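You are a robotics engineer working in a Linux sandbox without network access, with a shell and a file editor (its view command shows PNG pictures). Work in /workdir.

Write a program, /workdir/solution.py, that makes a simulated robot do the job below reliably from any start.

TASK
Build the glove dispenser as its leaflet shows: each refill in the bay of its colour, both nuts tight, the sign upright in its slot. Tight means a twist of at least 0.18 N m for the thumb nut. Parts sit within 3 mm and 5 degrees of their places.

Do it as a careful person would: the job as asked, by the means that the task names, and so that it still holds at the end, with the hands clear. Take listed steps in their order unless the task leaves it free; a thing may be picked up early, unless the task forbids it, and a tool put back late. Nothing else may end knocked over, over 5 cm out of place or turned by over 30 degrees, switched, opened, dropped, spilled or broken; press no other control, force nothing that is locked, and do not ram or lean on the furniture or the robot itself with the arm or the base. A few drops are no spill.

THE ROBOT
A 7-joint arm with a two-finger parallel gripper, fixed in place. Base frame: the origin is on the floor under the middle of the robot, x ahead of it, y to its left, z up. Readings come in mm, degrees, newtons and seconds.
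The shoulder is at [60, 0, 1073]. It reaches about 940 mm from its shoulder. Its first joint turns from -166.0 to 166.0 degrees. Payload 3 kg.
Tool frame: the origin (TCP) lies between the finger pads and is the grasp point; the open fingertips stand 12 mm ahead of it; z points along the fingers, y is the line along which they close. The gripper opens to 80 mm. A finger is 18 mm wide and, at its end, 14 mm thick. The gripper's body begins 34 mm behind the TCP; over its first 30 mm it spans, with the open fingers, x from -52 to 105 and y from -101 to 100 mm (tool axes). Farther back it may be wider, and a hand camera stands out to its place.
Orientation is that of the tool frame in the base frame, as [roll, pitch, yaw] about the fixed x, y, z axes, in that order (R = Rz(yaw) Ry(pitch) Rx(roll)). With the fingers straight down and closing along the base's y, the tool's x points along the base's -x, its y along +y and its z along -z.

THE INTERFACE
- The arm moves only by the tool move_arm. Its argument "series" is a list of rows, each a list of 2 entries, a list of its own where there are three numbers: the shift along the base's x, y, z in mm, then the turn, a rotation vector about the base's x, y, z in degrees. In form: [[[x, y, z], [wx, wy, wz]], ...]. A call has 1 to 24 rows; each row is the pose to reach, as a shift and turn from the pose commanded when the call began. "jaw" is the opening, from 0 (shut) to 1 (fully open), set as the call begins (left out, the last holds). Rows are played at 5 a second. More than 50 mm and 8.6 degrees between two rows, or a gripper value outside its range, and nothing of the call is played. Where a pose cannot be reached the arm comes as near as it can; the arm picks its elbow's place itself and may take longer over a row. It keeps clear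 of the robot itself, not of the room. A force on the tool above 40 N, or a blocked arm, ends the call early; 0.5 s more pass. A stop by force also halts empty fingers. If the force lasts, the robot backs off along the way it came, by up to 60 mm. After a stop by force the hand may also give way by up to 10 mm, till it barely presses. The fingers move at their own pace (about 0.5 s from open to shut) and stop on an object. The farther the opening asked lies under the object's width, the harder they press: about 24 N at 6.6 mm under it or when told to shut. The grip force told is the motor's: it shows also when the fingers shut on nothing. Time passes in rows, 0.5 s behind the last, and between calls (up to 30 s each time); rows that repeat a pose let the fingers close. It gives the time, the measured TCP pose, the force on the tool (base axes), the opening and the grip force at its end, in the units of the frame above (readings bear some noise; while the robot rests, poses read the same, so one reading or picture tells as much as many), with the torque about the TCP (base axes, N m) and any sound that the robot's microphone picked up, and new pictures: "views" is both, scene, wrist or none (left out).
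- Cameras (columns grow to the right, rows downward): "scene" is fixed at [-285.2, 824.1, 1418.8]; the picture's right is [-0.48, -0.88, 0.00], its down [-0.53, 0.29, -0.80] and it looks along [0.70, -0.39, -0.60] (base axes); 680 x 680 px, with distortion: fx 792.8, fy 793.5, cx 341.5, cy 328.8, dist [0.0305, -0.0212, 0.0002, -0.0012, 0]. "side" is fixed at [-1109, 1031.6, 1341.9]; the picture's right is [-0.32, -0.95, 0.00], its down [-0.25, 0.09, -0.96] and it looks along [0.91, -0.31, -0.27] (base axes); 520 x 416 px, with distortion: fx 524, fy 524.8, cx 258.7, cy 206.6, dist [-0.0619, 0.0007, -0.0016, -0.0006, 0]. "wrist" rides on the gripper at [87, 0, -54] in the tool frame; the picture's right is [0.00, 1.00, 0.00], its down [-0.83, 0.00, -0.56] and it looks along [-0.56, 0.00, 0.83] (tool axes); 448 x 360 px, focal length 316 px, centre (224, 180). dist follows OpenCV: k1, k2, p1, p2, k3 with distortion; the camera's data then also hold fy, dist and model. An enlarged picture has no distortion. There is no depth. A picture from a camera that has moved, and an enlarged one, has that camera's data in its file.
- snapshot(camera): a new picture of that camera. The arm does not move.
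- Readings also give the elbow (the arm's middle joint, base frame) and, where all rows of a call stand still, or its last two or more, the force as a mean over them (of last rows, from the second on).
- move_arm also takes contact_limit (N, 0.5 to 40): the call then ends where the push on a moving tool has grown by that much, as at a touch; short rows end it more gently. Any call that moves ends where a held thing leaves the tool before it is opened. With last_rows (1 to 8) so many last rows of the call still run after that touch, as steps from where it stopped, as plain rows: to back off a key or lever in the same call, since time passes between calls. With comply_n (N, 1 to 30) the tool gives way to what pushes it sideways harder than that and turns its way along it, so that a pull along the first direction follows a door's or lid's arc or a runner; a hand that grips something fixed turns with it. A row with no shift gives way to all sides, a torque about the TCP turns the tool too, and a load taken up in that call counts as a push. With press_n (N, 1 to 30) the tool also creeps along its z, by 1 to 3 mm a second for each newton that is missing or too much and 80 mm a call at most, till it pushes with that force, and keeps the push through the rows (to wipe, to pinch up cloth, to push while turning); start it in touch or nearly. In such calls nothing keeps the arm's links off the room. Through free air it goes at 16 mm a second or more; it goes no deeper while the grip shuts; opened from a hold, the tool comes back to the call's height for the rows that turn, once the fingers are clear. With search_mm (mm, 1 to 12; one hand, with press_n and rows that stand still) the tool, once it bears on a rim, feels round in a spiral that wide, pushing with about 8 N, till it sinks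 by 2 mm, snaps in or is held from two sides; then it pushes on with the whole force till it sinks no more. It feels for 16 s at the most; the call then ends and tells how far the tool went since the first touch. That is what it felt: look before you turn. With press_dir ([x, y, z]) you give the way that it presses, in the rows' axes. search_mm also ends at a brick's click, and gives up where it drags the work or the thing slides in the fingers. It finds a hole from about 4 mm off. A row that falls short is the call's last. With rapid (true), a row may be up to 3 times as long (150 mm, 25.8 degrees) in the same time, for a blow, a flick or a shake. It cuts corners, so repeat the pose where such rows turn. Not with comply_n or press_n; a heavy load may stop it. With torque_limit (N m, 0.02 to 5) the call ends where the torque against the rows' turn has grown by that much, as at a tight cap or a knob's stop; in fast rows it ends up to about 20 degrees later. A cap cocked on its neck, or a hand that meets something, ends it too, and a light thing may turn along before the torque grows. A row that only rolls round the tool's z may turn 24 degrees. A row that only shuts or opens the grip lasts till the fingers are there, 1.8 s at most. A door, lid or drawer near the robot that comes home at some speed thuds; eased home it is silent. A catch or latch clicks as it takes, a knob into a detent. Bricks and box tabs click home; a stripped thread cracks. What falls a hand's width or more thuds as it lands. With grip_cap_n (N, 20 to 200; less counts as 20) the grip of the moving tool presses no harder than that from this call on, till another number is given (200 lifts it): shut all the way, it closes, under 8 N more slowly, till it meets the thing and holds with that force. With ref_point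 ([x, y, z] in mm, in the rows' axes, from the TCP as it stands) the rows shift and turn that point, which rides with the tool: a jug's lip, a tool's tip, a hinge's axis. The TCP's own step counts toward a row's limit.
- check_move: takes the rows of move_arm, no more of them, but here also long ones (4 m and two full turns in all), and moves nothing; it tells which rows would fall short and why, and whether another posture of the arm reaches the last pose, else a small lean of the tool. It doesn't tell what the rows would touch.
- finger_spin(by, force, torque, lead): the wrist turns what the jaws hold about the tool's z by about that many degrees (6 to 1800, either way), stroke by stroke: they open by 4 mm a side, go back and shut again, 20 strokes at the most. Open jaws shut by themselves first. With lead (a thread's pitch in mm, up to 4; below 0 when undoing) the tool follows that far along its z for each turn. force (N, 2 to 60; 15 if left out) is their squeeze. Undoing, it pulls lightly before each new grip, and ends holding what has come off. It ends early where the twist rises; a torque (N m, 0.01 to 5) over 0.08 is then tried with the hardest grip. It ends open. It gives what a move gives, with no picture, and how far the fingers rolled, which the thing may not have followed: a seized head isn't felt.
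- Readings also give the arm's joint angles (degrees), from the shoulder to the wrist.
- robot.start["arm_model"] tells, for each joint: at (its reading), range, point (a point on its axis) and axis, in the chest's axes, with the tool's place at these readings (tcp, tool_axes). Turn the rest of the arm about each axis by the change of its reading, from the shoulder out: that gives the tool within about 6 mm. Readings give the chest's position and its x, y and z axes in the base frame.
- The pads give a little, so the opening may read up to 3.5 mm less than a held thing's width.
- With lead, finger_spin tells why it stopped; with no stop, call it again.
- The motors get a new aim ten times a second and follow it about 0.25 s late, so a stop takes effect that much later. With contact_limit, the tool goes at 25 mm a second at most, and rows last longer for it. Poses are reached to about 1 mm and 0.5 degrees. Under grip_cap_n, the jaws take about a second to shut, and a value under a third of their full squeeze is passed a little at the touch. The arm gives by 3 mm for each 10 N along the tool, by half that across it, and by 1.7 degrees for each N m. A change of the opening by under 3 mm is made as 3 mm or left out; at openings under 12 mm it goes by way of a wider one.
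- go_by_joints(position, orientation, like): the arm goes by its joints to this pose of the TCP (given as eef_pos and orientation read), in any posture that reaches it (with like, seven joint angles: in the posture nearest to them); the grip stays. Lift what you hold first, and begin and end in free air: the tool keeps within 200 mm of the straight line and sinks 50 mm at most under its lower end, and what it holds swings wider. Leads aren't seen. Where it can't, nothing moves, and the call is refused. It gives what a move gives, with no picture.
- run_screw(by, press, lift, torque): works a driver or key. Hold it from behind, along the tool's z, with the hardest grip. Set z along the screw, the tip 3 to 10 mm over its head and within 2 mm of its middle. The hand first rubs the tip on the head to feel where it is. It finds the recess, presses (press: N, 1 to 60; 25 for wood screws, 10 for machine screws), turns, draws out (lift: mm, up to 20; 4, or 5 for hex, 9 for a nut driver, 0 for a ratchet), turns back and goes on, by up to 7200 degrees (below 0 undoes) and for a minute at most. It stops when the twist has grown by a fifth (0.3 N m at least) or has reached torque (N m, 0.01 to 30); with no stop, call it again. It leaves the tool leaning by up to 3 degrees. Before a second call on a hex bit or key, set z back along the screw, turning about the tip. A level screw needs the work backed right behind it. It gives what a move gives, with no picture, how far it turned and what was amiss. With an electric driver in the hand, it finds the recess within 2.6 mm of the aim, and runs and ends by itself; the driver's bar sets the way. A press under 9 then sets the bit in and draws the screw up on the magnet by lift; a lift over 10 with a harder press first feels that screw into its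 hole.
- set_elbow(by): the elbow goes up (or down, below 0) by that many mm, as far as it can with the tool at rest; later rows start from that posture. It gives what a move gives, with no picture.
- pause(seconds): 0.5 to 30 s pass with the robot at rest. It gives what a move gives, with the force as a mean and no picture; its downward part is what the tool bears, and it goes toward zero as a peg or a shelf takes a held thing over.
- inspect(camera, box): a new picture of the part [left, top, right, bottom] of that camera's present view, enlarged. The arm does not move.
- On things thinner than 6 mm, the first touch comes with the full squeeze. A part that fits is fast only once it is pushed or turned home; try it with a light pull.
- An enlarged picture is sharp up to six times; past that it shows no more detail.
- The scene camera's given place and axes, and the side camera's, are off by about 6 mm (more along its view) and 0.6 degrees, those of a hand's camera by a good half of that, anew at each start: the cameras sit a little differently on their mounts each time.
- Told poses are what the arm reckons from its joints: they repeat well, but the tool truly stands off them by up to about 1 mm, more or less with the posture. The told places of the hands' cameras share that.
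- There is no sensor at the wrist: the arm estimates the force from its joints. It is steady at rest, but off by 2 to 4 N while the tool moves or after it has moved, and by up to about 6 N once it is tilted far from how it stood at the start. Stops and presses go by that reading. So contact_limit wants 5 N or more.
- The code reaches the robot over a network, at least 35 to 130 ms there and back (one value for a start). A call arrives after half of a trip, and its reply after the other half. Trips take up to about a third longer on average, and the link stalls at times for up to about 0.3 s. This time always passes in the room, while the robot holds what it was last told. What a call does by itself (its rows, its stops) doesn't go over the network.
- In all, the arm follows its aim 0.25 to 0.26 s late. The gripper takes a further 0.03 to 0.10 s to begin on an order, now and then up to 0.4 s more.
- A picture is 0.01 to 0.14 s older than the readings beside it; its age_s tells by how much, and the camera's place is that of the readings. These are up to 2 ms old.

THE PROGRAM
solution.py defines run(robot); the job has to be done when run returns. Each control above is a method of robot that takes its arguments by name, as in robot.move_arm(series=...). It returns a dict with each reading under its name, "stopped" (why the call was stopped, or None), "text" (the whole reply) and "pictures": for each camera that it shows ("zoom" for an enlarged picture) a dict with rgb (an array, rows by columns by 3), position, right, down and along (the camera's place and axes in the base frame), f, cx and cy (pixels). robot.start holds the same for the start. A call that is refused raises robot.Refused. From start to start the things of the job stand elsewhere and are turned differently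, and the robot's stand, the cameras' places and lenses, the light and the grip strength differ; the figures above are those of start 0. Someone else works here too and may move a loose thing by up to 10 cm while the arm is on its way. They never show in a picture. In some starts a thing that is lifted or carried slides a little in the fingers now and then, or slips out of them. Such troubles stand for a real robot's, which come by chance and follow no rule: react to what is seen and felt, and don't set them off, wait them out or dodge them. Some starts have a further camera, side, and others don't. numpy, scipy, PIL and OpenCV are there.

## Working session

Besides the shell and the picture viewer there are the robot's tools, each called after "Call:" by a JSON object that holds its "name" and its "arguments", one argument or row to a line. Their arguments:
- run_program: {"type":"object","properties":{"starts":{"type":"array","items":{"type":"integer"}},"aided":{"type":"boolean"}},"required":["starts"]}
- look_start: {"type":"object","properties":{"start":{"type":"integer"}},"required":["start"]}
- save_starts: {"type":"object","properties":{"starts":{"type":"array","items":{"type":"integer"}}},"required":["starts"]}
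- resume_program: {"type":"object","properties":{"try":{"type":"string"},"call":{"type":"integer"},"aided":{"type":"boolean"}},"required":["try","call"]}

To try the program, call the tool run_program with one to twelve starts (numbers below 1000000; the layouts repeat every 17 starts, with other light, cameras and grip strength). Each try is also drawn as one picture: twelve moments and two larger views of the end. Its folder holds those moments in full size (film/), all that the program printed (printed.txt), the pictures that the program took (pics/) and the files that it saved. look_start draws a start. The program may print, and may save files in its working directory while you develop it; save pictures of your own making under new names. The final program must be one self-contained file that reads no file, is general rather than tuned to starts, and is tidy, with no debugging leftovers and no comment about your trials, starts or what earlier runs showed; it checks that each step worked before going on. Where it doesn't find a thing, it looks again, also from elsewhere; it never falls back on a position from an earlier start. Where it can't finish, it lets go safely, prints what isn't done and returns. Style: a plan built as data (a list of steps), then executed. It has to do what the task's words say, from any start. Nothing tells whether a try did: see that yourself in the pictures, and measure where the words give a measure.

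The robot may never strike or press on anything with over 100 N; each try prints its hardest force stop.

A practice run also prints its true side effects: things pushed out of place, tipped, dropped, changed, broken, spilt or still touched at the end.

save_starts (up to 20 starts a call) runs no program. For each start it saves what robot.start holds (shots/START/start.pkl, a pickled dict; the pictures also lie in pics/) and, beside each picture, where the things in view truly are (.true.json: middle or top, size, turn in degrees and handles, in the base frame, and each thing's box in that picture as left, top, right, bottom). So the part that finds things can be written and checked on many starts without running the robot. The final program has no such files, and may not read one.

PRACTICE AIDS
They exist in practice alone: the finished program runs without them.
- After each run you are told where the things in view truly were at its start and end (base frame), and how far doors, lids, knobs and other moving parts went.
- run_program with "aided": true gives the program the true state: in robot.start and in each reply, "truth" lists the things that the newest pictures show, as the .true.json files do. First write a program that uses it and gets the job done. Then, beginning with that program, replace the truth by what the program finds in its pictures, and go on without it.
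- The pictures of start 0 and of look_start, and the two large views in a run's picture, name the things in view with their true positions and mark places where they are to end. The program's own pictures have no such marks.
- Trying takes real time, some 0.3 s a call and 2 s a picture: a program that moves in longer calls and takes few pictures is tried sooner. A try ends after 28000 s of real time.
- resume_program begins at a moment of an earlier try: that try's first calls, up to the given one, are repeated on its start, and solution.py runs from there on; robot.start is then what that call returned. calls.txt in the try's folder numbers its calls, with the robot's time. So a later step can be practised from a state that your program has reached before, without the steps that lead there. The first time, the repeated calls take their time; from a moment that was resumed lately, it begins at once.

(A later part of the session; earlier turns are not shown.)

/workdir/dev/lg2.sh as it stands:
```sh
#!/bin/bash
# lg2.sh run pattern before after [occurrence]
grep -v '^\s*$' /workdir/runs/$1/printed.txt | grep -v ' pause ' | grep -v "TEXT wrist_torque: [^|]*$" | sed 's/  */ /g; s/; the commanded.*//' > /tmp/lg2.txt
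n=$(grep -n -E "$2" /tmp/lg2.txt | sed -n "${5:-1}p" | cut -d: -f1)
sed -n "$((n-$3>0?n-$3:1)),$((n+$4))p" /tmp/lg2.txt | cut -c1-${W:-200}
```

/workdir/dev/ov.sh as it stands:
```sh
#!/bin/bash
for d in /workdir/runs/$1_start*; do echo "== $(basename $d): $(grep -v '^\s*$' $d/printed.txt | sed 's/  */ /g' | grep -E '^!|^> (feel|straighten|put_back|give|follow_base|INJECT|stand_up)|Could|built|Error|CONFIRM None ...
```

Call:
{"name": "run_program", "arguments": {
  "starts": [47,48,49,50,51,52,53,54,55,56,60,70],
  "aided": true
}}

```text
start 47: the program ran to its end; ended at 924 s after 610 calls; force stops 0; side effects: none; picture: runs/031_start47/film.png
truly, at the start (base frame, mm): dispenser base middle [442.0, 470.0, 774.0], turned -49.0 degrees; side cheek middle [209.0, 657.0, 760.0], turned -41.0 degrees; side cheek middle [270.0, 605.0, 760.0], turned -41.0 degrees; blue glove refill middle [291.0, 792.0, 760.0], turned -41.0 degrees; green glove refill middle [341.0, 749.0, 760.0], turned -41.0 degrees; orange glove refill middle [391.0, 706.0, 760.0], turned -41.0 degrees; keeper bar middle [621.0, 326.0, 729.0], turned 48.0 degrees; gloves sign middle [733.0, 313.0, 791.0], turned 48.0 degrees; thumb nut middle [647.0, 223.0, 731.0], turned -42.0 degrees; thumb nut middle [607.0, 178.0, 731.0], turned -42.0 degrees; dispenser fittings tray middle [657.0, 294.0, 729.0], turned -42.0 degrees
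truly, at the end (base frame, mm): dispenser base middle [442.0, 470.0, 774.0], turned -50.0 degrees; side cheek middle [372.0, 554.0, 768.0], turned 129.0 degrees; side cheek middle [511.0, 386.0, 768.0], turned 130.0 degrees; blue glove refill middle [403.0, 516.0, 768.0], turned -50.0 degrees; green glove refill middle [441.0, 470.0, 768.0], turned -50.0 degrees; orange glove refill middle [480.0, 424.0, 768.0], turned -50.0 degrees; keeper bar middle [475.0, 498.0, 810.0], turned 130.0 degrees; gloves sign middle [499.0, 517.0, 799.0], turned 130.0 degrees; thumb nut middle [546.0, 414.0, 822.0], turned -100.0 degrees; thumb nut middle [405.0, 581.0, 822.0], turned 40.0 degrees; dispenser fittings tray middle [657.0, 294.0, 729.0], turned -42.0 degrees
truly, parts that move: upper organiser drawer slides from 0 (shut) to 145 (open) mm: 0 at the start, 0 to 0 on the way, 0 at the end; lower organiser drawer slides from 0 (shut) to 145 (open) mm: 0 at the start, 0 to 0 on the way, 0 at the end

start 48: the program ran to its end; ended at 1020 s after 649 calls; force stops 0; side effects: none; picture: runs/031_start48/film.png
truly, at the start (base frame, mm): dispenser base middle [421.0, 531.0, 774.0], turned -39.0 degrees; side cheek middle [127.0, 660.0, 760.0], turned -45.0 degrees; side cheek middle [183.0, 604.0, 760.0], turned -45.0 degrees; blue glove refill middle [219.0, 789.0, 760.0], turned -45.0 degrees; green glove refill middle [265.0, 742.0, 760.0], turned -45.0 degrees; orange glove refill middle [312.0, 695.0, 760.0], turned -45.0 degrees; keeper bar middle [571.0, 348.0, 729.0], turned 52.0 degrees; gloves sign middle [684.0, 342.0, 791.0], turned 52.0 degrees; thumb nut middle [603.0, 247.0, 731.0], turned -38.0 degrees; thumb nut middle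 [567.0, 199.0, 731.0], turned -38.0 degrees
truly, at the end (base frame, mm): dispenser base middle [421.0, 530.0, 774.0], turned -40.0 degrees; side cheek middle [338.0, 600.0, 768.0], turned 140.0 degrees; side cheek middle [505.0, 461.0, 768.0], turned 141.0 degrees; blue glove refill middle [375.0, 569.0, 768.0], turned -40.0 degrees; green glove refill middle [421.0, 531.0, 768.0], turned -40.0 degrees; orange glove refill middle [467.0, 493.0, 768.0], turned 140.0 degrees; keeper bar middle [449.0, 564.0, 810.0], turned 141.0 degrees; gloves sign middle [469.0, 587.0, 799.0], turned 140.0 degrees; thumb nut middle [533.0, 495.0, 822.0], turned -94.0 degrees; thumb nut middle [365.0, 634.0, 822.0], turned 121.0 degrees
truly, parts that move: upper organiser drawer slides from 0 (shut) to 145 (open) mm: 0 at the start, 0 to 0 on the way, 0 at the end; lower organiser drawer slides from 0 (shut) to 145 (open) mm: 0 at the start, 0 to 0 on the way, 0 at the end

start 49: the program ran to its end; ended at 1869 s after 942 calls; force stops 0; side effects: none; picture: runs/031_start49/film.png
truly, at the start (base frame, mm): dispenser base middle [498.0, 463.0, 774.0], turned 24.0 degrees; side cheek middle [198.0, 562.0, 760.0], turned -44.0 degrees; side cheek middle [255.0, 507.0, 760.0], turned -44.0 degrees; blue glove refill middle [288.0, 693.0, 760.0], turned -44.0 degrees; green glove refill middle [335.0, 647.0, 760.0], turned -44.0 degrees; orange glove refill middle [383.0, 601.0, 760.0], turned -44.0 degrees; keeper bar middle [604.0, 257.0, 729.0], turned 55.0 degrees; gloves sign middle [718.0, 258.0, 791.0], turned 55.0 degrees; thumb nut middle [642.0, 158.0, 731.0], turned -35.0 degrees; thumb nut middle [608.0, 109.0, 731.0], turned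 -35.0 degrees; dispenser fittings tray middle [644.0, 230.0, 729.0], turned -35.0 degrees
truly, at the end (base frame, mm): dispenser base middle [498.0, 462.0, 774.0], turned 24.0 degrees; side cheek middle [599.0, 506.0, 768.0], turned 24.0 degrees; side cheek middle [399.0, 417.0, 768.0], turned 24.0 degrees; blue glove refill middle [444.0, 437.0, 768.0], turned 24.0 degrees; green glove refill middle [499.0, 462.0, 768.0], turned 24.0 degrees; orange glove refill middle [553.0, 487.0, 768.0], turned 24.0 degrees; keeper bar middle [609.0, 236.0, 736.0], turned 55.0 degrees; gloves sign middle [718.0, 258.0, 791.0], turned 55.0 degrees; thumb nut middle [642.0, 158.0, 731.0], turned -35.0 degrees; thumb nut middle [608.0, 109.0, 731.0], turned -35.0 degrees; refill tray middle [281.0, 591.0, 725.0], turned -44.0 degrees
truly, parts that move: upper organiser drawer slides from 0 (shut) to 145 (open) mm: 0 at the start, 0 to 0 on the way, 0 at the end; lower organiser drawer slides from 0 (shut) to 145 (open) mm: 0 at the start, 0 to 0 on the way, 0 at the end

start 50: the program ran to its end; ended at 1005 s after 657 calls; force stops 0; side effects: none; picture: runs/031_start50/film.png
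truly, at the start (base frame, mm): dispenser base middle [553.0, 375.0, 774.0], turned -48.0 degrees; side cheek middle [330.0, 586.0, 760.0], turned -47.0 degrees; side cheek middle [384.0, 527.0, 760.0], turned -47.0 degrees; blue glove refill middle [427.0, 711.0, 760.0], turned -47.0 degrees; green glove refill middle [471.0, 662.0, 760.0], turned -47.0 degrees; orange glove refill middle [516.0, 614.0, 760.0], turned -47.0 degrees; keeper bar middle [775.0, 248.0, 729.0], turned 27.0 degrees; gloves sign middle [875.0, 194.0, 791.0], turned 27.0 degrees; thumb nut middle [762.0, 143.0, 731.0], turned -63.0 degrees; thumb nut middle [708.0, 115.0, 731.0], turned -63.0 degrees
truly, at the end (base frame, mm): dispenser base middle [554.0, 374.0, 774.0], turned -47.0 degrees; side cheek middle [628.0, 294.0, 768.0], turned 133.0 degrees; side cheek middle [481.0, 455.0, 768.0], turned 132.0 degrees; blue glove refill middle [514.0, 418.0, 768.0], turned -47.0 degrees; green glove refill middle [555.0, 375.0, 768.0], turned -48.0 degrees; orange glove refill middle [595.0, 330.0, 768.0], turned -48.0 degrees; keeper bar middle [588.0, 404.0, 810.0], turned 133.0 degrees; gloves sign middle [609.0, 425.0, 800.0], turned 133.0 degrees; thumb nut middle [661.0, 324.0, 822.0], turned -102.0 degrees; thumb nut middle [513.0, 484.0, 822.0], turned 120.0 degrees
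truly, parts that move: upper organiser drawer slides from 0 (shut) to 145 (open) mm: 0 at the start, 0 to 0 on the way, 0 at the end; lower organiser drawer slides from 0 (shut) to 145 (open) mm: 0 at the start, 0 to 0 on the way, 0 at the end

start 51: the program ran to its end; ended at 2560 s after 1382 calls; force stops 0; side effects: none; picture: runs/031_start51/film.png
truly, at the start (base frame, mm): dispenser base middle [435.0, 480.0, 774.0], turned -47.0 degrees; side cheek middle [195.0, 643.0, 760.0], turned -41.0 degrees; side cheek middle [255.0, 591.0, 760.0], turned -41.0 degrees; blue glove refill middle [277.0, 778.0, 760.0], turned -41.0 degrees; green glove refill middle [327.0, 735.0, 760.0], turned -41.0 degrees; orange glove refill middle [377.0, 692.0, 760.0], turned -41.0 degrees; keeper bar middle [622.0, 352.0, 729.0], turned 37.0 degrees; gloves sign middle [730.0, 316.0, 791.0], turned 37.0 degrees; thumb nut middle [626.0, 245.0, 731.0], turned -53.0 degrees; thumb nut middle [578.0, 209.0, 731.0], turned -53.0 degrees
truly, at the end (base frame, mm): dispenser base middle [436.0, 479.0, 774.0], turned -47.0 degrees; side cheek middle [362.0, 558.0, 768.0], turned 133.0 degrees; side cheek middle [510.0, 400.0, 768.0], turned 133.0 degrees; blue glove refill middle [398.0, 526.0, 774.0], turned -46.0 degrees; green glove refill middle [436.0, 479.0, 768.0], turned -47.0 degrees; orange glove refill middle [477.0, 435.0, 768.0], turned -47.0 degrees; keeper bar middle [468.0, 508.0, 817.0], turned 133.0 degrees; gloves sign middle [730.0, 316.0, 791.0], turned 37.0 degrees; thumb nut middle [627.0, 245.0, 731.0], turned -53.0 degrees; thumb nut middle [578.0, 209.0, 731.0], turned -53.0 degrees; refill tray middle [276.0, 676.0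, 725.0], turned -41.0 degrees
truly, parts that move: upper organiser drawer slides from 0 (shut) to 145 (open) mm: 0 at the start, 0 to 0 on the way, 0 at the end; lower organiser drawer slides from 0 (shut) to 145 (open) mm: 0 at the start, 0 to 0 on the way, 0 at the end

start 52: the program ran to its end; ended at 1026 s after 695 calls; force stops 0; side effects: none; picture: runs/031_start52/film.png
truly, at the start (base frame, mm): dispenser base middle [266.0, 627.0, 774.0], turned 45.0 degrees; side cheek middle [-45.0, 710.0, 760.0], turned -47.0 degrees; side cheek middle [9.0, 651.0, 760.0], turned -47.0 degrees; blue glove refill middle [52.0, 834.0, 760.0], turned -47.0 degrees; green glove refill middle [97.0, 786.0, 760.0], turned -47.0 degrees; orange glove refill middle [141.0, 737.0, 760.0], turned -47.0 degrees; keeper bar middle [423.0, 500.0, 729.0], turned 39.0 degrees; gloves sign middle [532.0, 469.0, 791.0], turned 39.0 degrees; thumb nut middle [432.0, 394.0, 731.0], turned -51.0 degrees; thumb nut middle [386.0, 356.0, 731.0], turned -51.0 degrees; dispenser fittings tray middle [453.0, 463.0, 729.0], turned -51.0 degrees
truly, at the end (base frame, mm): dispenser base middle [266.0, 626.0, 774.0], turned 45.0 degrees; side cheek middle [190.0, 549.0, 768.0], turned 44.0 degrees; side cheek middle [344.0, 702.0, 768.0], turned -135.0 degrees; blue glove refill middle [224.0, 583.0, 768.0], turned 45.0 degrees; green glove refill middle [267.0, 626.0, 768.0], turned 45.0 degrees; orange glove refill middle [309.0, 668.0, 768.0], turned -135.0 degrees; keeper bar middle [235.0, 657.0, 810.0], turned 45.0 degrees; gloves sign middle [227.0, 692.0, 808.0], turned 45.0 degrees; thumb nut middle [312.0, 734.0, 822.0], turned 129.0 degrees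; thumb nut middle [158.0, 580.0, 822.0], turned -109.0 degrees
truly, parts that move: upper organiser drawer slides from 0 (shut) to 145 (open) mm: 0 at the start, 0 to 0 on the way, 0 at the end; lower organiser drawer slides from 0 (shut) to 145 (open) mm: 0 at the start, 0 to 0 on the way, 0 at the end

start 53: the program ran to its end; ended at 1009 s after 681 calls; force stops 0; side effects: none; picture: runs/031_start53/film.png
truly, at the start (base frame, mm): dispenser base middle [423.0, 446.0, 774.0], turned -46.0 degrees; side cheek middle [206.0, 652.0, 760.0], turned -46.0 degrees; side cheek middle [262.0, 594.0, 760.0], turned -46.0 degrees; blue glove refill middle [300.0, 779.0, 760.0], turned -46.0 degrees; green glove refill middle [346.0, 732.0, 760.0], turned -46.0 degrees; orange glove refill middle [392.0, 684.0, 760.0], turned -46.0 degrees; keeper bar middle [624.0, 339.0, 729.0], turned 54.0 degrees; gloves sign middle [737.0, 337.0, 791.0], turned 54.0 degrees; thumb nut middle [660.0, 239.0, 731.0], turned -36.0 degrees; thumb nut middle [625.0, 190.0, 731.0], turned -36.0 degrees; dispenser fittings tray middle [663.0, 311.0, 729.0], turned -36.0 degrees
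truly, at the end (base frame, mm): dispenser base middle [423.0, 446.0, 774.0], turned -45.0 degrees; side cheek middle [346.0, 523.0, 768.0], turned 136.0 degrees; side cheek middle [501.0, 369.0, 768.0], turned 135.0 degrees; blue glove refill middle [381.0, 489.0, 768.0], turned -45.0 degrees; green glove refill middle [423.0, 446.0, 768.0], turned -45.0 degrees; orange glove refill middle [465.0, 403.0, 768.0], turned -45.0 degrees; keeper bar middle [454.0, 478.0, 810.0], turned 135.0 degrees; gloves sign middle [476.0, 498.0, 799.0], turned 135.0 degrees; thumb nut middle [531.0, 400.0, 822.0], turned -116.0 degrees; thumb nut middle [377.0, 554.0, 822.0], turned 171.0 degrees; dispenser fittings tray middle [663.0, 311.0, 729.0], turned -36.0 degrees
truly, parts that move: upper organiser drawer slides from 0 (shut) to 145 (open) mm: 0 at the start, 0 to 0 on the way, 0 at the end; lower organiser drawer slides from 0 (shut) to 145 (open) mm: 0 at the start, 0 to 0 on the way, 0 at the end

start 54: the program ran to its end; ended at 926 s after 628 calls; force stops 0; side effects: none; picture: runs/031_start54/film.png
truly, at the start (base frame, mm): dispenser base middle [435.0, 538.0, 774.0], turned 65.0 degrees; side cheek middle [122.0, 624.0, 760.0], turned -43.0 degrees; side cheek middle [181.0, 569.0, 760.0], turned -43.0 degrees; blue glove refill middle [211.0, 755.0, 760.0], turned -43.0 degrees; green glove refill middle [259.0, 709.0, 760.0], turned -43.0 degrees; orange glove refill middle [307.0, 664.0, 760.0], turned -43.0 degrees; keeper bar middle [599.0, 355.0, 729.0], turned 39.0 degrees; gloves sign middle [708.0, 324.0, 791.0], turned 39.0 degrees; thumb nut middle [609.0, 249.0, 731.0], turned -51.0 degrees; thumb nut middle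 [562.0, 211.0, 731.0], turned -51.0 degrees
truly, at the end (base frame, mm): dispenser base middle [435.0, 537.0, 774.0], turned 65.0 degrees; side cheek middle [387.0, 439.0, 768.0], turned -116.0 degrees; side cheek middle [482.0, 635.0, 768.0], turned -115.0 degrees; blue glove refill middle [409.0, 482.0, 768.0], turned 65.0 degrees; green glove refill middle [436.0, 537.0, 768.0], turned -115.0 degrees; orange glove refill middle [461.0, 592.0, 768.0], turned -115.0 degrees; keeper bar middle [396.0, 556.0, 810.0], turned 65.0 degrees; gloves sign middle [368.0, 570.0, 799.0], turned 65.0 degrees; thumb nut middle [442.0, 654.0, 822.0], turned 83.0 degrees; thumb nut middle [348.0, 458.0, 822.0], turned -142.0 degrees
truly, parts that move: upper organiser drawer slides from 0 (shut) to 145 (open) mm: 0 at the start, 0 to 0 on the way, 0 at the end; lower organiser drawer slides from 0 (shut) to 145 (open) mm: 0 at the start, 0 to 0 on the way, 0 at the end

start 55: the program ran to its end; ended at 1010 s after 670 calls; force stops 0; side effects: none; picture: runs/031_start55/film.png
truly, at the start (base frame, mm): dispenser base middle [468.0, 521.0, 774.0], turned -138.0 degrees; side cheek middle [150.0, 600.0, 760.0], turned -51.0 degrees; side cheek middle [200.0, 538.0, 760.0], turned -51.0 degrees; blue glove refill middle [256.0, 718.0, 760.0], turned -51.0 degrees; green glove refill middle [297.0, 666.0, 760.0], turned -51.0 degrees; orange glove refill middle [338.0, 615.0, 760.0], turned -51.0 degrees; keeper bar middle [611.0, 338.0, 729.0], turned 35.0 degrees; gloves sign middle [718.0, 300.0, 791.0], turned 35.0 degrees; thumb nut middle [613.0, 232.0, 731.0], turned -55.0 degrees; thumb nut middle [564.0, 197.0, 731.0], turned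 -55.0 degrees; refill tray middle [236.0, 618.0, 725.0], turned -51.0 degrees
truly, at the end (base frame, mm): dispenser base middle [470.0, 519.0, 774.0], turned -138.0 degrees; side cheek middle [551.0, 592.0, 768.0], turned 43.0 degrees; side cheek middle [389.0, 446.0, 768.0], turned -138.0 degrees; blue glove refill middle [515.0, 558.0, 768.0], turned -138.0 degrees; green glove refill middle [470.0, 518.0, 768.0], turned -138.0 degrees; orange glove refill middle [426.0, 478.0, 768.0], turned -138.0 degrees; keeper bar middle [499.0, 486.0, 810.0], turned 42.0 degrees; gloves sign middle [520.0, 464.0, 799.0], turned 42.0 degrees; thumb nut middle [419.0, 413.0, 822.0], turned 68.0 degrees; thumb nut middle [580.0, 559.0, 822.0], turned 28.0 degrees; refill tray middle [236.0, 618.0, 725.0], turned -51.0 degrees
truly, parts that move: upper organiser drawer slides from 0 (shut) to 145 (open) mm: 0 at the start, 0 to 0 on the way, 0 at the end; lower organiser drawer slides from 0 (shut) to 145 (open) mm: 0 at the start, 0 to 0 on the way, 0 at the end

start 56: the program ran to its end; ended at 1096 s after 744 calls; force stops 0; side effects: none; picture: runs/031_start56/film.png
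truly, at the start (base frame, mm): dispenser base middle [494.0, 514.0, 774.0], turned -124.0 degrees; side cheek middle [167.0, 625.0, 760.0], turned -46.0 degrees; side cheek middle [223.0, 567.0, 760.0], turned -46.0 degrees; blue glove refill middle [261.0, 752.0, 760.0], turned -46.0 degrees; green glove refill middle [307.0, 704.0, 760.0], turned -46.0 degrees; orange glove refill middle [353.0, 657.0, 760.0], turned -46.0 degrees; keeper bar middle [658.0, 348.0, 729.0], turned 39.0 degrees; gloves sign middle [767.0, 317.0, 791.0], turned 39.0 degrees; thumb nut middle [667.0, 242.0, 731.0], turned -51.0 degrees; thumb nut middle [620.0, 204.0, 731.0], turned -51.0 degrees
truly, at the end (base frame, mm): dispenser base middle [494.0, 511.0, 774.0], turned -125.0 degrees; side cheek middle [557.0, 601.0, 768.0], turned 55.0 degrees; side cheek middle [432.0, 422.0, 768.0], turned -125.0 degrees; blue glove refill middle [529.0, 561.0, 768.0], turned -125.0 degrees; green glove refill middle [494.0, 512.0, 768.0], turned -125.0 degrees; orange glove refill middle [461.0, 462.0, 768.0], turned 55.0 degrees; keeper bar middle [530.0, 486.0, 810.0], turned 55.0 degrees; gloves sign middle [556.0, 469.0, 799.0], turned 55.0 degrees; thumb nut middle [468.0, 397.0, 822.0], turned 83.0 degrees; thumb nut middle [592.0, 575.0, 822.0], turned 26.0 degrees
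truly, parts that move: upper organiser drawer slides from 0 (shut) to 145 (open) mm: 0 at the start, 0 to 0 on the way, 0 at the end; lower organiser drawer slides from 0 (shut) to 145 (open) mm: 0 at the start, 0 to 0 on the way, 0 at the end

start 60: the program ran to its end; ended at 944 s after 613 calls; force stops 0; side effects: none; picture: runs/031_start60/film.png
truly, at the start (base frame, mm): dispenser base middle [338.0, 371.0, 774.0], turned 73.0 degrees; side cheek middle [91.0, 542.0, 760.0], turned -46.0 degrees; side cheek middle [147.0, 484.0, 760.0], turned -46.0 degrees; blue glove refill middle [185.0, 669.0, 760.0], turned -46.0 degrees; green glove refill middle [231.0, 622.0, 760.0], turned -46.0 degrees; orange glove refill middle [277.0, 575.0, 760.0], turned -46.0 degrees; keeper bar middle [515.0, 208.0, 729.0], turned 40.0 degrees; gloves sign middle [625.0, 178.0, 791.0], turned 40.0 degrees; thumb nut middle [526.0, 102.0, 731.0], turned -50.0 degrees; thumb nut middle [480.0, 63.0, 731.0], turned -50.0 degrees; dispenser fittings tray middle [546.0, 171.0, 729.0], turned -50.0 degrees
truly, at the end (base frame, mm): dispenser base middle [338.0, 370.0, 774.0], turned 73.0 degrees; side cheek middle [370.0, 474.0, 768.0], turned -107.0 degrees; side cheek middle [306.0, 265.0, 768.0], turned -108.0 degrees; blue glove refill middle [320.0, 313.0, 768.0], turned -107.0 degrees; green glove refill middle [338.0, 370.0, 768.0], turned -107.0 degrees; orange glove refill middle [356.0, 427.0, 768.0], turned -107.0 degrees; keeper bar middle [295.0, 382.0, 810.0], turned 73.0 degrees; gloves sign middle [267.0, 392.0, 799.0], turned 73.0 degrees; thumb nut middle [328.0, 487.0, 822.0], turned -75.0 degrees; thumb nut middle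 [263.0, 279.0, 822.0], turned -156.0 degrees; dispenser fittings tray middle [546.0, 171.0, 729.0], turned -50.0 degrees
truly, parts that move: upper organiser drawer slides from 0 (shut) to 145 (open) mm: 0 at the start, 0 to 0 on the way, 0 at the end; lower organiser drawer slides from 0 (shut) to 145 (open) mm: 0 at the start, 0 to 0 on the way, 0 at the end

start 70: the program ran to its end; ended at 1875 s after 1222 calls; force stops 1, the hardest at 74 N; side effects: none; picture: runs/031_start70/film.png
truly, at the start (base frame, mm): dispenser base middle [423.0, 446.0, 774.0], turned -46.0 degrees; side cheek middle [206.0, 652.0, 760.0], turned -46.0 degrees; side cheek middle [262.0, 594.0, 760.0], turned -46.0 degrees; blue glove refill middle [300.0, 779.0, 760.0], turned -46.0 degrees; green glove refill middle [346.0, 732.0, 760.0], turned -46.0 degrees; orange glove refill middle [392.0, 684.0, 760.0], turned -46.0 degrees; keeper bar middle [624.0, 339.0, 729.0], turned 54.0 degrees; gloves sign middle [737.0, 337.0, 791.0], turned 54.0 degrees; thumb nut middle [660.0, 239.0, 731.0], turned -36.0 degrees; thumb nut middle [625.0, 190.0, 731.0], turned -36.0 degrees
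truly, at the end (base frame, mm): dispenser base middle [422.0, 446.0, 774.0], turned -46.0 degrees; side cheek middle [347.0, 525.0, 768.0], turned 134.0 degrees; side cheek middle [499.0, 367.0, 768.0], turned 134.0 degrees; blue glove refill middle [380.0, 489.0, 768.0], turned -46.0 degrees; green glove refill middle [423.0, 447.0, 768.0], turned -46.0 degrees; orange glove refill middle [463.0, 403.0, 768.0], turned -46.0 degrees; keeper bar middle [454.0, 477.0, 810.0], turned 134.0 degrees; gloves sign middle [734.0, 343.0, 791.0], turned 54.0 degrees; thumb nut middle [660.0, 239.0, 731.0], turned -36.0 degrees; thumb nut middle [378.0, 555.0, 822.0], turned 170.0 degrees; refill tray middle [290.0, 677.0, 725.0], turned -46.0 degrees
truly, parts that move: upper organiser drawer slides from 0 (shut) to 145 (open) mm: 0 at the start, 0 to 0 on the way, 0 at the end; lower organiser drawer slides from 0 (shut) to 145 (open) mm: 0 at the start, 0 to 0 on the way, 0 at the end
```

```bash
cd /workdir && dev/ov.sh 031 24
```

```text
== 031_start47: The dispenser is built.|
== 031_start48: The dispenser is built.|
== 031_start49: ! line_up: stopped in row 5: the held thing left the tool|FALLEN None|> stand_up keeper bar|! plan_turn: no way to stand the keeper bar up|2  FALLEN None|> stand_up keeper bar|! plan_turn: no way to stand the keeper bar up|2  FALLEN None|> stand_up keeper bar|! plan_turn: no way to stand the keeper bar up|2  FALLEN None|> stand_up keeper bar|! plan_turn: no way to stand the keeper bar up|2  FALLEN None|> stand_up keeper bar|! plan_turn: no way to stand the keeper bar up|> stand_up keeper bar|! plan_turn: no way to stand the keeper bar up|3  FALLEN None|! survey: nowhere to be seen: keeper bar|> give_up|Could not fit the keeper bar: nowhere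 to be seen: keeper bar.|
== 031_start50: > straighten|! line_up: BaseMoved the base is not where it was|> follow_base|The dispenser is built.|
== 031_start51: ! line_up: stopped in row 5: the held thing left the tool|! take: stopped in row 5: the held thing left the tool|! surround: the green refill is not where it was|> straighten|! insert: the keeper bar does not go into its place|2 > straighten|> feel_round|! fit: the keeper bar does not sit in its place|3  FALLEN None|! survey: nowhere to be seen: keeper bar|3  FALLEN None|! survey: nowhere to be seen: keeper bar|3  FALLEN None|! survey: nowhere to be seen: keeper bar|3  FALLEN None|! survey: nowhere to be seen: keeper bar|3  FALLEN None|! survey: nowhere to be seen: keeper bar|3  FALLEN None|! survey: nowhere to be seen: keeper bar|> give_up|Could not fit the keeper bar: nowhere to be seen: keeper bar.|
== 031_start52: The dispenser is built.|
== 031_start53: > straighten|! surround: the thumb nut is not where it was|The dispenser is built.|
== 031_start54: The dispenser is built.|
== 031_start55: > straighten|> feel_round|! insert: the cheek does not go into its place|> straighten|The dispenser is built.|
== 031_start56: ! surround: the orange refill is not where it was|The dispenser is built.|
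== 031_start60: The dispenser is built.|
== 031_start70: STOP#438|! surround: stopped in row 4: the force on the tool passed its limit at 74 N (the readings|7 ! survey: nowhere to be seen: sign|> give_up|Could not fit the right thumb nut: nowhere to be seen: sign.|
```

```bash
cd /workdir && W=210 dev/lg2.sh 031_start52 '^> fit sign' 0 130
```

```text
> fit sign
> survey
 PARTS [('sign', [532.3, 466.3, 795.2])]
 GRASP sign cost 0.25 gap 22.0 grip [ 0. 14. 54.5] pitch 0 posture [157.39 5.29] [124.23 32.71]
> surround sign
 GRASP sign cost 0.25 gap 22.0 grip [ 0. 14. 54.5] pitch 0 posture [157.39 5.29] [124.23 32.71]
 #624 t919 move_a 10 [[220.8, -238.3, -69.5], [3.5, -2.4, -37.0]] {'jaw': 1.0} -> [522.1, 457.2, 909.4] F[1.6, 0.8, -1.3] g79.6/0.1 q[40, 28, 5, 104, -4, 48, 8] 
 FIT91 see_loose x9 sup 0.81 col 1.00 seen 0.93 moved [ 0.46 -0.12 -0. -0.07 -0.03 0.1 ] at [532.1 466.73 795.22] yaw 129.54 pics [627]
 GRASP sign cost 0.17 gap 22.0 grip [ 0. 14. 54.5] pitch 0 posture [157.24 5.23] [124.23 32.71]
 #628 t923 move_a 3 [[-0.6, 0.3, -26.8], [0.3, 0.1, 0.0]] {'jaw': 0.28} -> [521.0, 458.0, 882.6] F[0.9, 0.9, -1.0] g21.4/0.1 q[40, 31, 5, 104, -3, 45, 7] 
 FIT92 see_loose x1 sup 0.93 col 1.00 seen 0.91 moved [ 0.05 -0.05 -0.01 -0.08 -0.07 -0.01] at [532.1 466.8 795.22] yaw 129.53 pics [630]
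 #631 t925 move_a 2 [[0.0, 0.0, 0.0], [-0.2, -0.2, 0.0]] -> [521.0, 458.0, 882.8] F[1.2, 1.3, -1.1] g21.4/0.0 q[40, 31, 5, 105, -4, 45, 8] 
 #632 t926 move_a 2 [[0.0, 0.0, 0.0], [-0.1, 0.1, 0.0]] -> [520.9, 458.1, 882.7] F[1.2, 0.7, -0.9] g21.4/0.0 q[40, 31, 5, 104, -4, 45, 8] 
 #633 t927 move_a 2 [[0.0, 0.0, 0.0], [0.2, 0.0, 0.0]] -> [521.0, 458.1, 882.7] F[1.2, 0.7, -1.0] g21.4/0.1 q[40, 31, 5, 104, -4, 45, 8] 
 #634 t929 move_a 7 [[-0.0, -0.0, -33.0], [0.0, 0.0, 0.0]] {'contact_limit': 7} -> [521.0, 458.2, 849.7] F[1.0, 0.6, -1.7] g21.4/0.0 q[40, 34, 5, 104, -4, 42, 8] 
> take sign
 #635 t930 move_a 2 [[0.0, 0.0, 0.0], [0.0, 0.0, 0.0]] {'jaw': 0.0} -> [521.0, 458.3, 849.7] F[0.2, 0.6, -1.6] g3.9/43.8 q[40, 34, 5, 104, -4, 41, 8] 
 TRUE gloves sign [533.0, 468.0, 816.0] 39.0 0
 #636 t932 move_a 5 [[0.0, 0.0, 25.0], [0.0, 0.0, 0.0]] -> [520.9, 458.2, 874.7] F[-0.5, 0.4, -2.6] g3.9/44.0 q[40, 32, 5, 105, -4, 44, 8] 
> line_up
 TRUE gloves sign [533.0, 467.0, 948.0] 39.0 0
 #637 t933 move_a 6 [[0.0, 0.0, 131.7], [0.0, 0.0, 0.0]] -> [520.8, 457.4, 1006.1] F[1.9, 0.8, -2.1] g3.9/44.4 q[39, 21, 6, 100, -3, 59, 7] 
 TRUE gloves sign [215.0, 679.0, 948.0] 45.0 0
 #638 t937 move_a 11 [[-316.4, 210.2, 0.1], [-0.1, -0.1, 5.6]] -> [204.6, 668.0, 1006.5] F[1.0, 0.6, -1.9] g3.9/44.3 q[63, 28, 18, 90, -9, 63, 38] 
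 FIT93 see_load x6 sup 0.81 col 0.95 seen 0.69 moved [-1.29 10.08 -1.18 4.53 -0.41 -0.03] at [209.05 669.91 950.73] yaw 134.96 pics [641, 642]
 FIT94 refit_base x9 sup 0.78 col 1.00 seen 0.42 moved [ 0.18 -0.06 -0.4 0.07 0.04 0.19] at [267.57 624.48 730.99] yaw 45.26 pics [641, 642]
> gauge
 TRUE gloves sign [219.0, 689.0, 827.0] 45.0 4
 #643 t945 move_a 10 [[-0.8, 7.3, -122.8], [2.8, -3.7, 0.3]] -> [204.7, 675.3, 883.6] F[1.6, 1.2, -2.1] g3.9/43.8 q[67, 36, 13, 96, -15, 46, 42] 
 TRUE gloves sign [218.0, 689.0, 822.0] 45.0 4
 #644 t947 move_a 2 [[-0.0, -0.0, -5.0], [0.0, 0.0, 0.0]] -> [203.9, 675.8, 878.6] F[1.2, 1.1, -2.2] g3.9/44.6 q[68, 37, 13, 96, -15, 45, 42] 
 #645 t948 move_a 2 [[0.0, 0.0, 0.0], [0.2, -0.1, 0.1]] -> [203.8, 675.6, 879.4] F[1.7, 0.2, -2.4] g3.9/44.4 q[68, 37, 13, 97, -15, 44, 43] 
 #646 t949 move_a 2 [[0.5, -0.4, -0.0], [0.0, 0.0, 0.0]] -> [204.7, 674.5, 879.1] F[1.6, 0.2, -2.0] g3.9/44.1 q[67, 36, 13, 97, -15, 44, 43] 
 #647 t950 move_a 2 [[0.0, 0.3, -0.0], [0.0, 0.0, 0.0]] -> [204.9, 675.2, 878.8] F[1.4, -0.6, -1.2] g3.9/43.9 q[67, 37, 13, 97, -15, 44, 42] 
 #648 t951 move_a 17 [[-0.0, -0.0, -17.0], [0.0, 0.0, 0.0]] {'contact_limit': 6} -> [204.9, 675.7, 878.0] F[1.6, 0.4, -0.7] g3.9/43.7 q[67, 37, 13, 97, -15, 44, 42] stopped in row 6: the force on the tool chang
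 TEXT wrist_torque: [-0.16, 0.14, 0.02] | stopped in row 6: the force on the tool changed by as much as was asked
 OFF [ 4.29 -0.51 24.44 -0.13 -0.07 -0.11]
 TRUE gloves sign [219.0, 689.0, 833.0] 45.0 4
 #649 t953 move_a 4 [[0.0, 0.0, 12.0], [0.0, 0.0, 0.0]] -> [204.8, 675.1, 889.8] F[1.4, 0.7, -1.9] g3.9/43.5 q[67, 36, 13, 97, -15, 45, 42] 
 TRUE gloves sign [221.0, 686.0, 834.0] 45.0 5
 #650 t954 move_a 2 [[2.2, -3.1, 1.2], [-0.1, 0.0, 0.1]] -> [206.5, 672.3, 890.6] F[1.0, 2.2, 0.0] g3.9/44.2 q[67, 35, 13, 98, -15, 45, 42] 
 FIT95 see_load x2 sup 0.88 col 1.00 seen 0.55 moved [ 0.55 8.68 -0.75 7.22 -0.26 -0.11] at [207.66 671.69 825.08] yaw 135.03 pics [652, 653]
 FIT96 refit_base x1 sup 0.81 col 0.50 seen 0.34 moved [ 0.48 0.28 -0.07 0.02 0.05 0.03] at [267.71 625.01 730.92] yaw 45.29 pics [652, 653]
 FIT97 refine_base x1 sup 1.00 col 0.50 seen 0.06 moved [-0.46 0.23 -0.07 -0. -0. 0. ] at [267.23 624.84 730.85] yaw 45.29 pics [653]
> insert
> tip_in
 TRUE gloves sign [226.0, 690.0, 838.0] 46.0 14
 #654 t957 move_a 5 [[-2.3, -2.9, -1.0], [6.9, -7.3, 0.2]] -> [204.4, 669.3, 890.1] F[1.9, 0.7, -1.4] g3.9/43.2 q[72, 32, 8, 105, -23, 34, 51] 
 TRUE gloves sign [226.0, 689.0, 832.0] 46.0 14
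 #655 t958 move_a 2 [[-0.0, -0.0, -5.7], [0.0, 0.0, 0.0]] -> [204.6, 669.3, 884.7] F[0.8, 0.1, -1.8] g3.9/43.8 q[72, 32, 8, 105, -24, 33, 51] 
 #656 t959 move_a 2 [[0.0, 0.0, 0.0], [0.2, 0.0, -0.0]] -> [204.6, 669.3, 884.7] F[0.8, 0.1, -2.0] g3.9/44.1 q[72, 32, 8, 105, -24, 33, 51] 
 #657 t960 move_a 2 [[0.0, 0.0, 0.0], [0.2, 0.0, -0.0]] -> [204.5, 669.3, 884.9] F[1.4, 0.2, -2.2] g3.9/44.1 q[72, 32, 8, 105, -24, 32, 51] 
 #658 t961 move_a 2 [[-0.4, -0.3, -0.0], [0.0, 0.0, 0.0]] -> [204.6, 669.2, 884.9] F[1.7, 0.5, -1.6] g3.9/44.0 q[72, 32, 8, 105, -24, 32, 51] 
 #659 t962 move_a 2 [[-0.5, -0.3, -0.0], [0.0, 0.0, 0.0]] -> [203.2, 668.1, 884.9] F[1.4, 0.6, -1.6] g3.9/44.1 q[72, 32, 8, 106, -24, 32, 51] 
 #660 t963 move_a 2 [[0.4, 0.4, -0.0], [0.0, 0.0, 0.0]] -> [203.6, 669.4, 884.2] F[2.4, 0.8, -0.7] g3.9/44.2 q[72, 32, 8, 105, -24, 32, 51] 
 #661 t964 move_a 2 [[0.1, -0.4, 0.0], [0.0, 0.0, 0.0]] -> [204.5, 668.0, 884.8] F[2.0, 0.9, -0.8] g3.9/44.1 q[72, 32, 8, 106, -24, 32, 51] 
 TRUE gloves sign [224.0, 689.0, 832.0] 46.0 15
 #662 t965 move_a 2 [[-0.3, 0.3, -0.0], [0.0, 0.0, 0.0]] -> [203.1, 668.5, 884.6] F[1.7, 0.5, -2.1] g3.9/44.3 q[72, 32, 8, 106, -24, 32, 51] 
 #663 t966 move_a 2 [[0.4, 0.2, 0.0], [0.0, 0.0, 0.0]] -> [204.4, 669.2, 884.7] F[1.3, 0.5, -1.1] g3.9/43.8 q[72, 32, 8, 105, -24, 32, 51] 
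 #664 t966 move_a 2 [[-0.2, -0.1, 0.0], [0.0, 0.0, 0.0]] -> [204.3, 669.2, 884.7] F[1.2, 0.5, -0.9] g3.9/43.8 q[72, 32, 8, 105, -24, 32, 51] 
 TRUE gloves sign [224.0, 690.0, 825.0] 45.0 15
 #665 t972 move_a 24 [[-0.0, -0.0, -6.0], [0.0, 0.0, 0.0]] {'contact_limit': 12.0} -> [203.7, 668.4, 877.8] F[0.6, 1.5, -2.9] g3.9/44.2 q[72, 33, 7, 106, -24, 32, 52] 
 TRUE gloves sign [225.0, 691.0, 813.0] 46.0 11
 #666 t976 move_a 17 [[3.2, 3.2, -12.3], [-2.1, 2.1, -0.0]] {'contact_limit': 12.0} -> [206.6, 672.5, 867.1] F[-1.0, 0.9, 0.2] g3.9/43.7 q[70, 35, 9, 102, -22, 35, 48] 
 OFF [0.48 0.51 4.03 0.04 0.07 0.09]
 OFF [0.48 0.51 4.03 0.04 0.07 0.09]
 #667 t978 move_a 5 [[-0.0, -0.0, -7.0], [0.0, 0.0, 0.0]] {'contact_limit': 10} -> [207.2, 673.6, 866.8] F[0.7, 1.4, -1.2] g3.9/43.7 q[70, 36, 9, 102, -21, 35, 48] stopped in row 5: the force on the tool change
 TEXT wrist_torque: [-0.19, 0.03, -0.05] | stopped in row 5: the force on the tool changed by as much as was asked
 FIT98 see_load x1 sup 0.83 col 1.00 seen 0.57 moved [-0.17 -0.7 0.15 -0.12 -0.12 -0.02] at [214.43 677.99 802.11] yaw 135.26 pics [670]
 OFF [ 0.37 -0.48 3.81 -0.28 -0.05 -0.03]
> let_go
 TRUE gloves sign [227.0, 692.0, 808.0] 45.0 7
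 #671 t981 move_a 2 [[0.0, 0.0, 0.0], [0.0, 0.0, 0.0]] {'jaw': 0.09} -> [206.8, 672.4, 866.5] F[1.5, -0.6, -1.7] g8.2/0.1 q[70, 35, 9, 102, -22, 35, 49] 
 #673 t984 move_a 2 [[0.0, 0.0, 0.0], [0.0, 0.0, 0.0]] {'jaw': 0.3} -> [206.7, 672.5, 866.6] F[1.5, -0.9, -1.5] g24.2/0.1 q[70, 35, 9, 102, -22, 35, 49] 
 #674 t985 move_a 5 [[0.0, 0.0, 40.0], [0.0, 0.0, 0.0]] -> [207.0, 672.3, 906.9] F[1.2, 1.8, -1.5] g24.2/0.0 q[69, 31, 10, 102, -20, 38, 47] 
> check_seat sign
 #675 t987 move_a 4 [[-10.1, -10.9, 111.8], [-15.3, 16.2, -0.2]] {'jaw': 1.0} -> [197.5, 660.6, 1018.6] F[1.2, 0.7, -0.2] g80.0/0.0 q[63, 32, 18, 82, -4, 76, 35] 
 FIT99 refit_base x9 sup 0.75 col 1.00 seen 0.60 moved [-0.46 -0.26 -0.11 0. 0.04 -0.02] at [267.09 624.33 730.74] yaw 45.27 pics [678]
 FIT100 seen_in_seat x3 sup 0.76 col 1.00 seen 0.53 moved [ 0.03 -0.26 0.08 0.15 0.02 0.17] at [214.42 677.13 798.27] yaw 135.44 pics [678]
 SEAT sign [ 0.03 -0.26 0.08 0.15 0.02 0.17]
> steady sign
> check_seat sign
 #679 t994 move_a 12 [[30.5, -3.1, 0.3], [-0.2, -0.2, 81.6]] {'jaw': 1.0} -> [227.2, 658.7, 1018.4] F[1.0, 0.5, -1.8] g80.0/0.0 q[58, 33, 27, 82, -22, 77, -39] 
 FIT101 refit_base x9 sup 0.67 col 1.00 seen 0.47 moved [ 0.39 0.25 0.09 -0.01 -0. -0.1 ] at [267.18 624.79 730.82] yaw 45.16 pics [681]
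 FIT102 seen_in_seat x3 sup 0.21 col 0.28 seen 0.90 moved [-0.14 0.52 0.02 0.15 0.13 0.02] at [214.18 677. 798.29] yaw 135.18 pics [681]
 SEAT sign None
 #682 t1000 move_a 15 [[-34.3, 9.1, 0.2], [0.1, 0.1, -99.8]] {'jaw': 1.0} -> [193.0, 667.4, 1018.6] F[1.8, 0.8, -0.4] g80.0/0.1 q[64, 31, 16, 82, 0, 74, 52] 
 FIT103 refit_base x9 sup 0.67 col 0.99 seen 0.53 moved [-0.54 -0.31 0.14 0.02 0.04 0.06] at [267.02 624.19 730.96] yaw 45.22 pics [684]
 FIT104 seen_in_seat x3 sup 0.74 col 0.93 seen 0.80 moved [-0.17 -0.85 0.1 0.22 -0.51 -0.82] at [215. 677.32 798.54] yaw 134.40 pics [684]
 SEAT sign [-0.17 -0.85 0.1 0.22 -0.51 -0.82]
> check_all
 #685 t1005 move_a 7 [[48.0, -118.2, -8.8], [4.8, -4.1, 44.5]] {'jaw': 1.0} -> [241.4, 548.8, 1010.0] F[1.8, 1.0, -0.5] g80.0/0.1 q[52, 12, 20, 113, -4, 60, 3] 
 FIT105 refit_base x9 sup 0.70 col 0.99 seen 0.58 moved [-0.03 0.3 -0.15 0.02 0.01 -0.08] at [266.78 624.38 730.82] yaw 45.14 pics [687]
 FIT106 seen_in_seat x3 sup 0.17 col 0.32 seen 0.81 moved [-0.19 0.07 0.01 -0.08 0.01 -0.16] at [214.95 677.4 798.33] yaw 134.16 pics [687]
 SEAT sign None
 FIT107 seen_in_seat x1 sup 0.93 col 0.79 seen 0.63 moved [-0.21 0.05 -0.02 0.02 0.05 -0. ] at [224.63 581.51 767.01] yaw -134.85 pics [687]
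 SEAT blue refill [-0.21 0.05 -0.02 0.02 0.05 -0. ]
 FIT108 seen_in_seat x1 sup 0.93 col 0.95 seen 0.63 moved [-0.28 -0.3 0.13 -0.01 0.5 -0.13] at [267.64 624.95 766.94] yaw -134.97 pics [687]
 SEAT green refill [-0.28 -0.3 0.13 -0.01 0.5 -0.13]
 FIT109 seen_in_seat x1 sup 0.90 col 0.92 seen 0.62 moved [-0.07 0.01 0.35 0.1 0.6 0.01] at [309.68 666.9 766.95] yaw -134.86 pics [687]
 SEAT orange refill [-0.07 0.01 0.35 0.1 0.6 0.01]
 FIT110 seen_in_seat x1 sup 0.92 col 0.82 seen 0.57 moved [ 0.31 0.08 -0.17 -0.49 0.21 0.21] at [344.37 701.19 766.76] yaw -134.23 pics [687]
 SEAT cheek [ 0.31 0.08 -0.17 -0.49 0.21 0.21]
 FIT111 seen_in_seat x1 sup 0.66 col 1.00 seen 0.69 moved [ 0.06 0.32 -0.3 0.06 0.27 -0.66] at [190.73 546.88 767.41] yaw -135.44 pics [687]
 SEAT cheek [ 0.06 0.32 -0.3 0.06 0.27 -0.66]
 FIT112 seen_in_seat x1 sup 0.89 col 0.93 seen 0.71 moved [-0.35 0.44 0.02 -0.39 -0.18 -0.24] at [235.37 654.82 808.84] yaw 134.81 pics [687]
 SEAT keeper bar [-0.35 0.44 0.02 -0.39 -0.18 -0.24]
 FIT113 seen_in_seat x1 sup 0.43 col 1.00 seen 1.00 moved [ 0.03 0.36 0.31 0.11 -0.25 0. ] at [312.33 733.23 821.24] yaw 45.14 pics [687]
 SEAT thumb nut [ 0.03 0.36 0.31 0.11 -0.25 0. ]
 FIT114 seen_in_seat x1 sup 0.53 col 1.00 seen 1.00 moved [-0.23 0.12 0.12 0.03 -0.15 0. ] at [158.43 578.56 821.83] yaw 45.14 pics [687]
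 SEAT thumb nut [-0.23 0.12 0.12 0.03 -0.15 0. ]
 #688 t1012 move_a 11 [[87.2, 25.3, -0.4], [-0.0, -0.1, 70.1]] {'jaw': 1.0} -> [327.7, 574.3, 1009.9] F[0.0, 1.0, -1.1] g80.0/0.0 q[44, 20, 25, 102, -14, 61, -67] 
 FIT115 refit_base x9 sup 0.73 col 0.92 seen 0.62 moved [ 0.03 0.46 -0.4 -0.02 -0. 0.15] at [266.48 624.72 730.42] yaw 45.29 pics [691]
 FIT116 seen_in_seat x3 sup 0.14 col 0.28 seen 0.81 moved [-0.07 -0.19 -0.04 0.03 0.01 -0.03] at [214.59 677.89 797.85] yaw 134.44 pics [691]
 SEAT sign None
 #692 t1020 move_a 20 [[-140.7, 49.6, -0.7], [0.0, -0.1, -140.1]] {'jaw': 1.0} -> [187.4, 624.3, 1008.7] F[1.7, 0.0, -1.0] g80.0/0.1 q[67, 20, 12, 102, 0, 60, 76] 
 FIT117 refit_base x9 sup 0.71 col 1.00 seen 0.53 moved [-0.2 -0.73 0.4 0.03 0.02 -0.04] at [266.86 624.07 730.82] yaw 45.25 pics [694]
 FIT118 seen_in_seat x3 sup 0.68 col 0.93 seen 0.95 moved [-0.39 -0.18 0.09 -0.07 0.03 -0.25] at [215.26 677.02 798.41] yaw 134.18 pics [694]
 SEAT sign [-0.39 -0.18 0.09 -0.07 0.03 -0.25]
> withdraw hand
 #695 t1026 move_a 8 [[-44.0, -248.3, 23.5], [0.4, -4.2, -1.8]] {'jaw': 1.0} -> [143.7, 375.2, 1032.5] F[1.3, -0.2, -0.5] g80.0/0.1 q[67, -27, 10, 151, 6, 55, 73] 
The dispenser is built.
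cpu 69.23114916 wall 13:45:12
​ 
```

View /workdir/runs/031_start52/film.png

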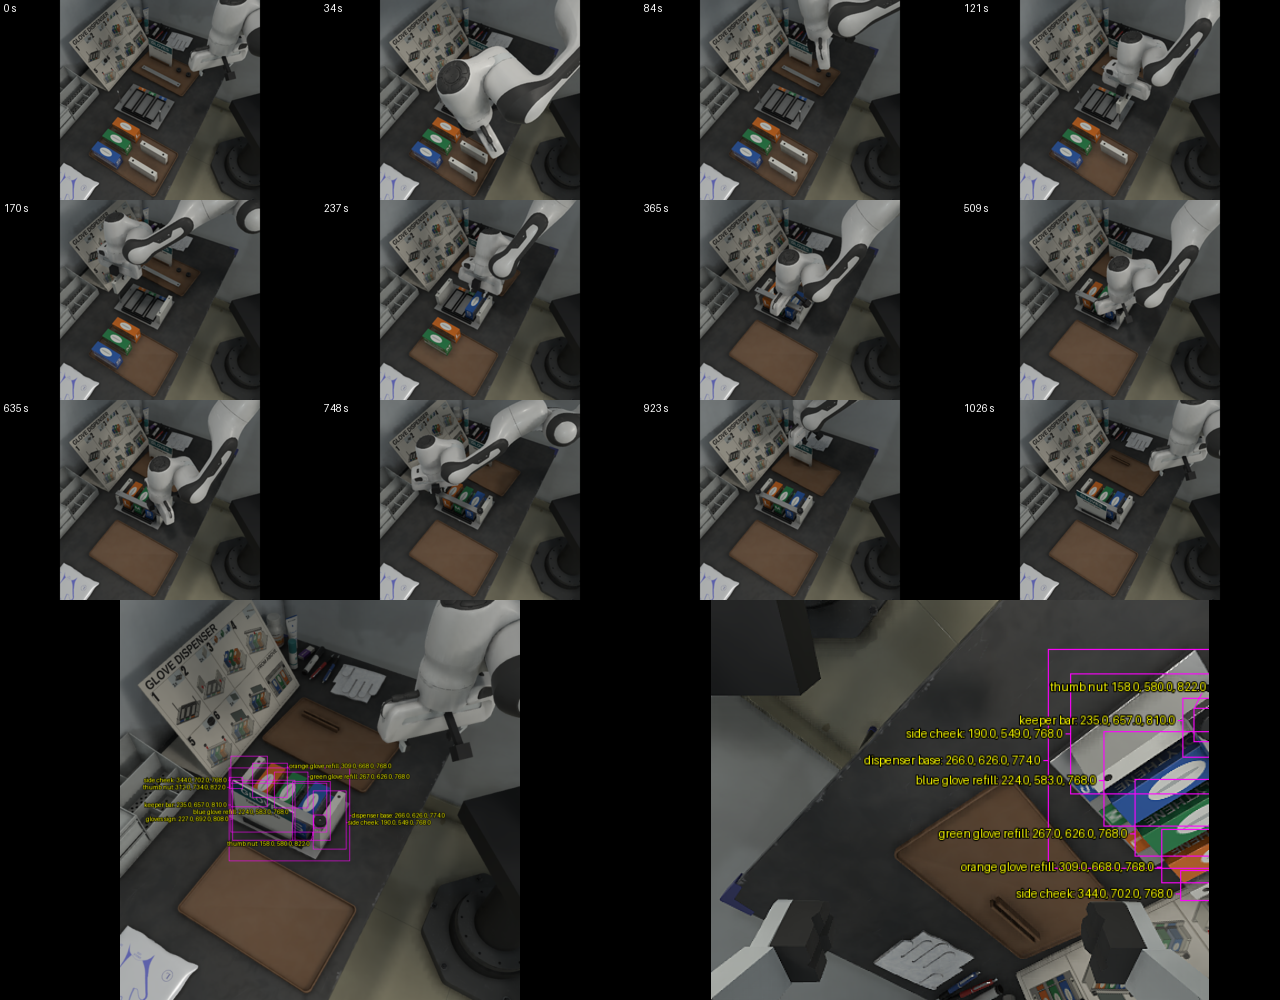

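```bash
cd /workdir && cat dev/fm.py; python - <<'E'
import cv2,numpy as np
d='runs/031_start52/'
a=[cv2.imread(d+f'fit{n:03d}.jpg') for n in (93,95)]
b=[cv2.imread(d+f'fit{n:03d}.jpg') for n in (92,100,102,104)]
print([x.shape for x in a+b])
cv2.imwrite('v/a.png',np.vstack(a)); cv2.imwrite('v/b.png',np.vstack([np.hstack(b[:2]),np.hstack(b[2:])]))
E
```

```text
import sys,re,cv2,numpy as np
# fm.py run:occurrence ...  -> the best fallen fit's overlay
rows=[]
for a in sys.argv[1:]:
    rn,occ=a.split(':'); L=open(f'/workdir/runs/{rn}/printed.txt').read().splitlines()
    idx=[i for i,l in enumerate(L) if l.startswith(' FALLEN')][int(occ)]
    fits=[]
    for l in L[idx-1::-1]:
        m=re.match(r' FIT(\d+) spot_fallen x\d+ sup (\S+)',l)
        if m: fits.append((float(m[2]),int(m[1]),l))
        elif l.startswith('> spot_fallen'): break
    s,n,l=max(fits); print(a,l[:190])
    im=cv2.imread(f'/workdir/runs/{rn}/fit{n:03d}.jpg')
    if im is None:
        sys.path.insert(0,'/workdir/dev'); from hist import *
        r=Run(rn); b=r.builder(n); st=r.states[n]
        im=np.hstack([overlay(p,CHEEK.shape,st['result'],[]) for p in r.pics(n)])
    rows.append(cv2.resize(im,None,fx=.7,fy=.7,interpolation=cv2.INTER_AREA))
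cv2.imwrite('/workdir/v/fm.png',np.vstack(rows))
[(504, 1254, 3), (504, 1254, 3), (504, 627, 3), (504, 627, 3), (504, 627, 3), (504, 627, 3)]
```

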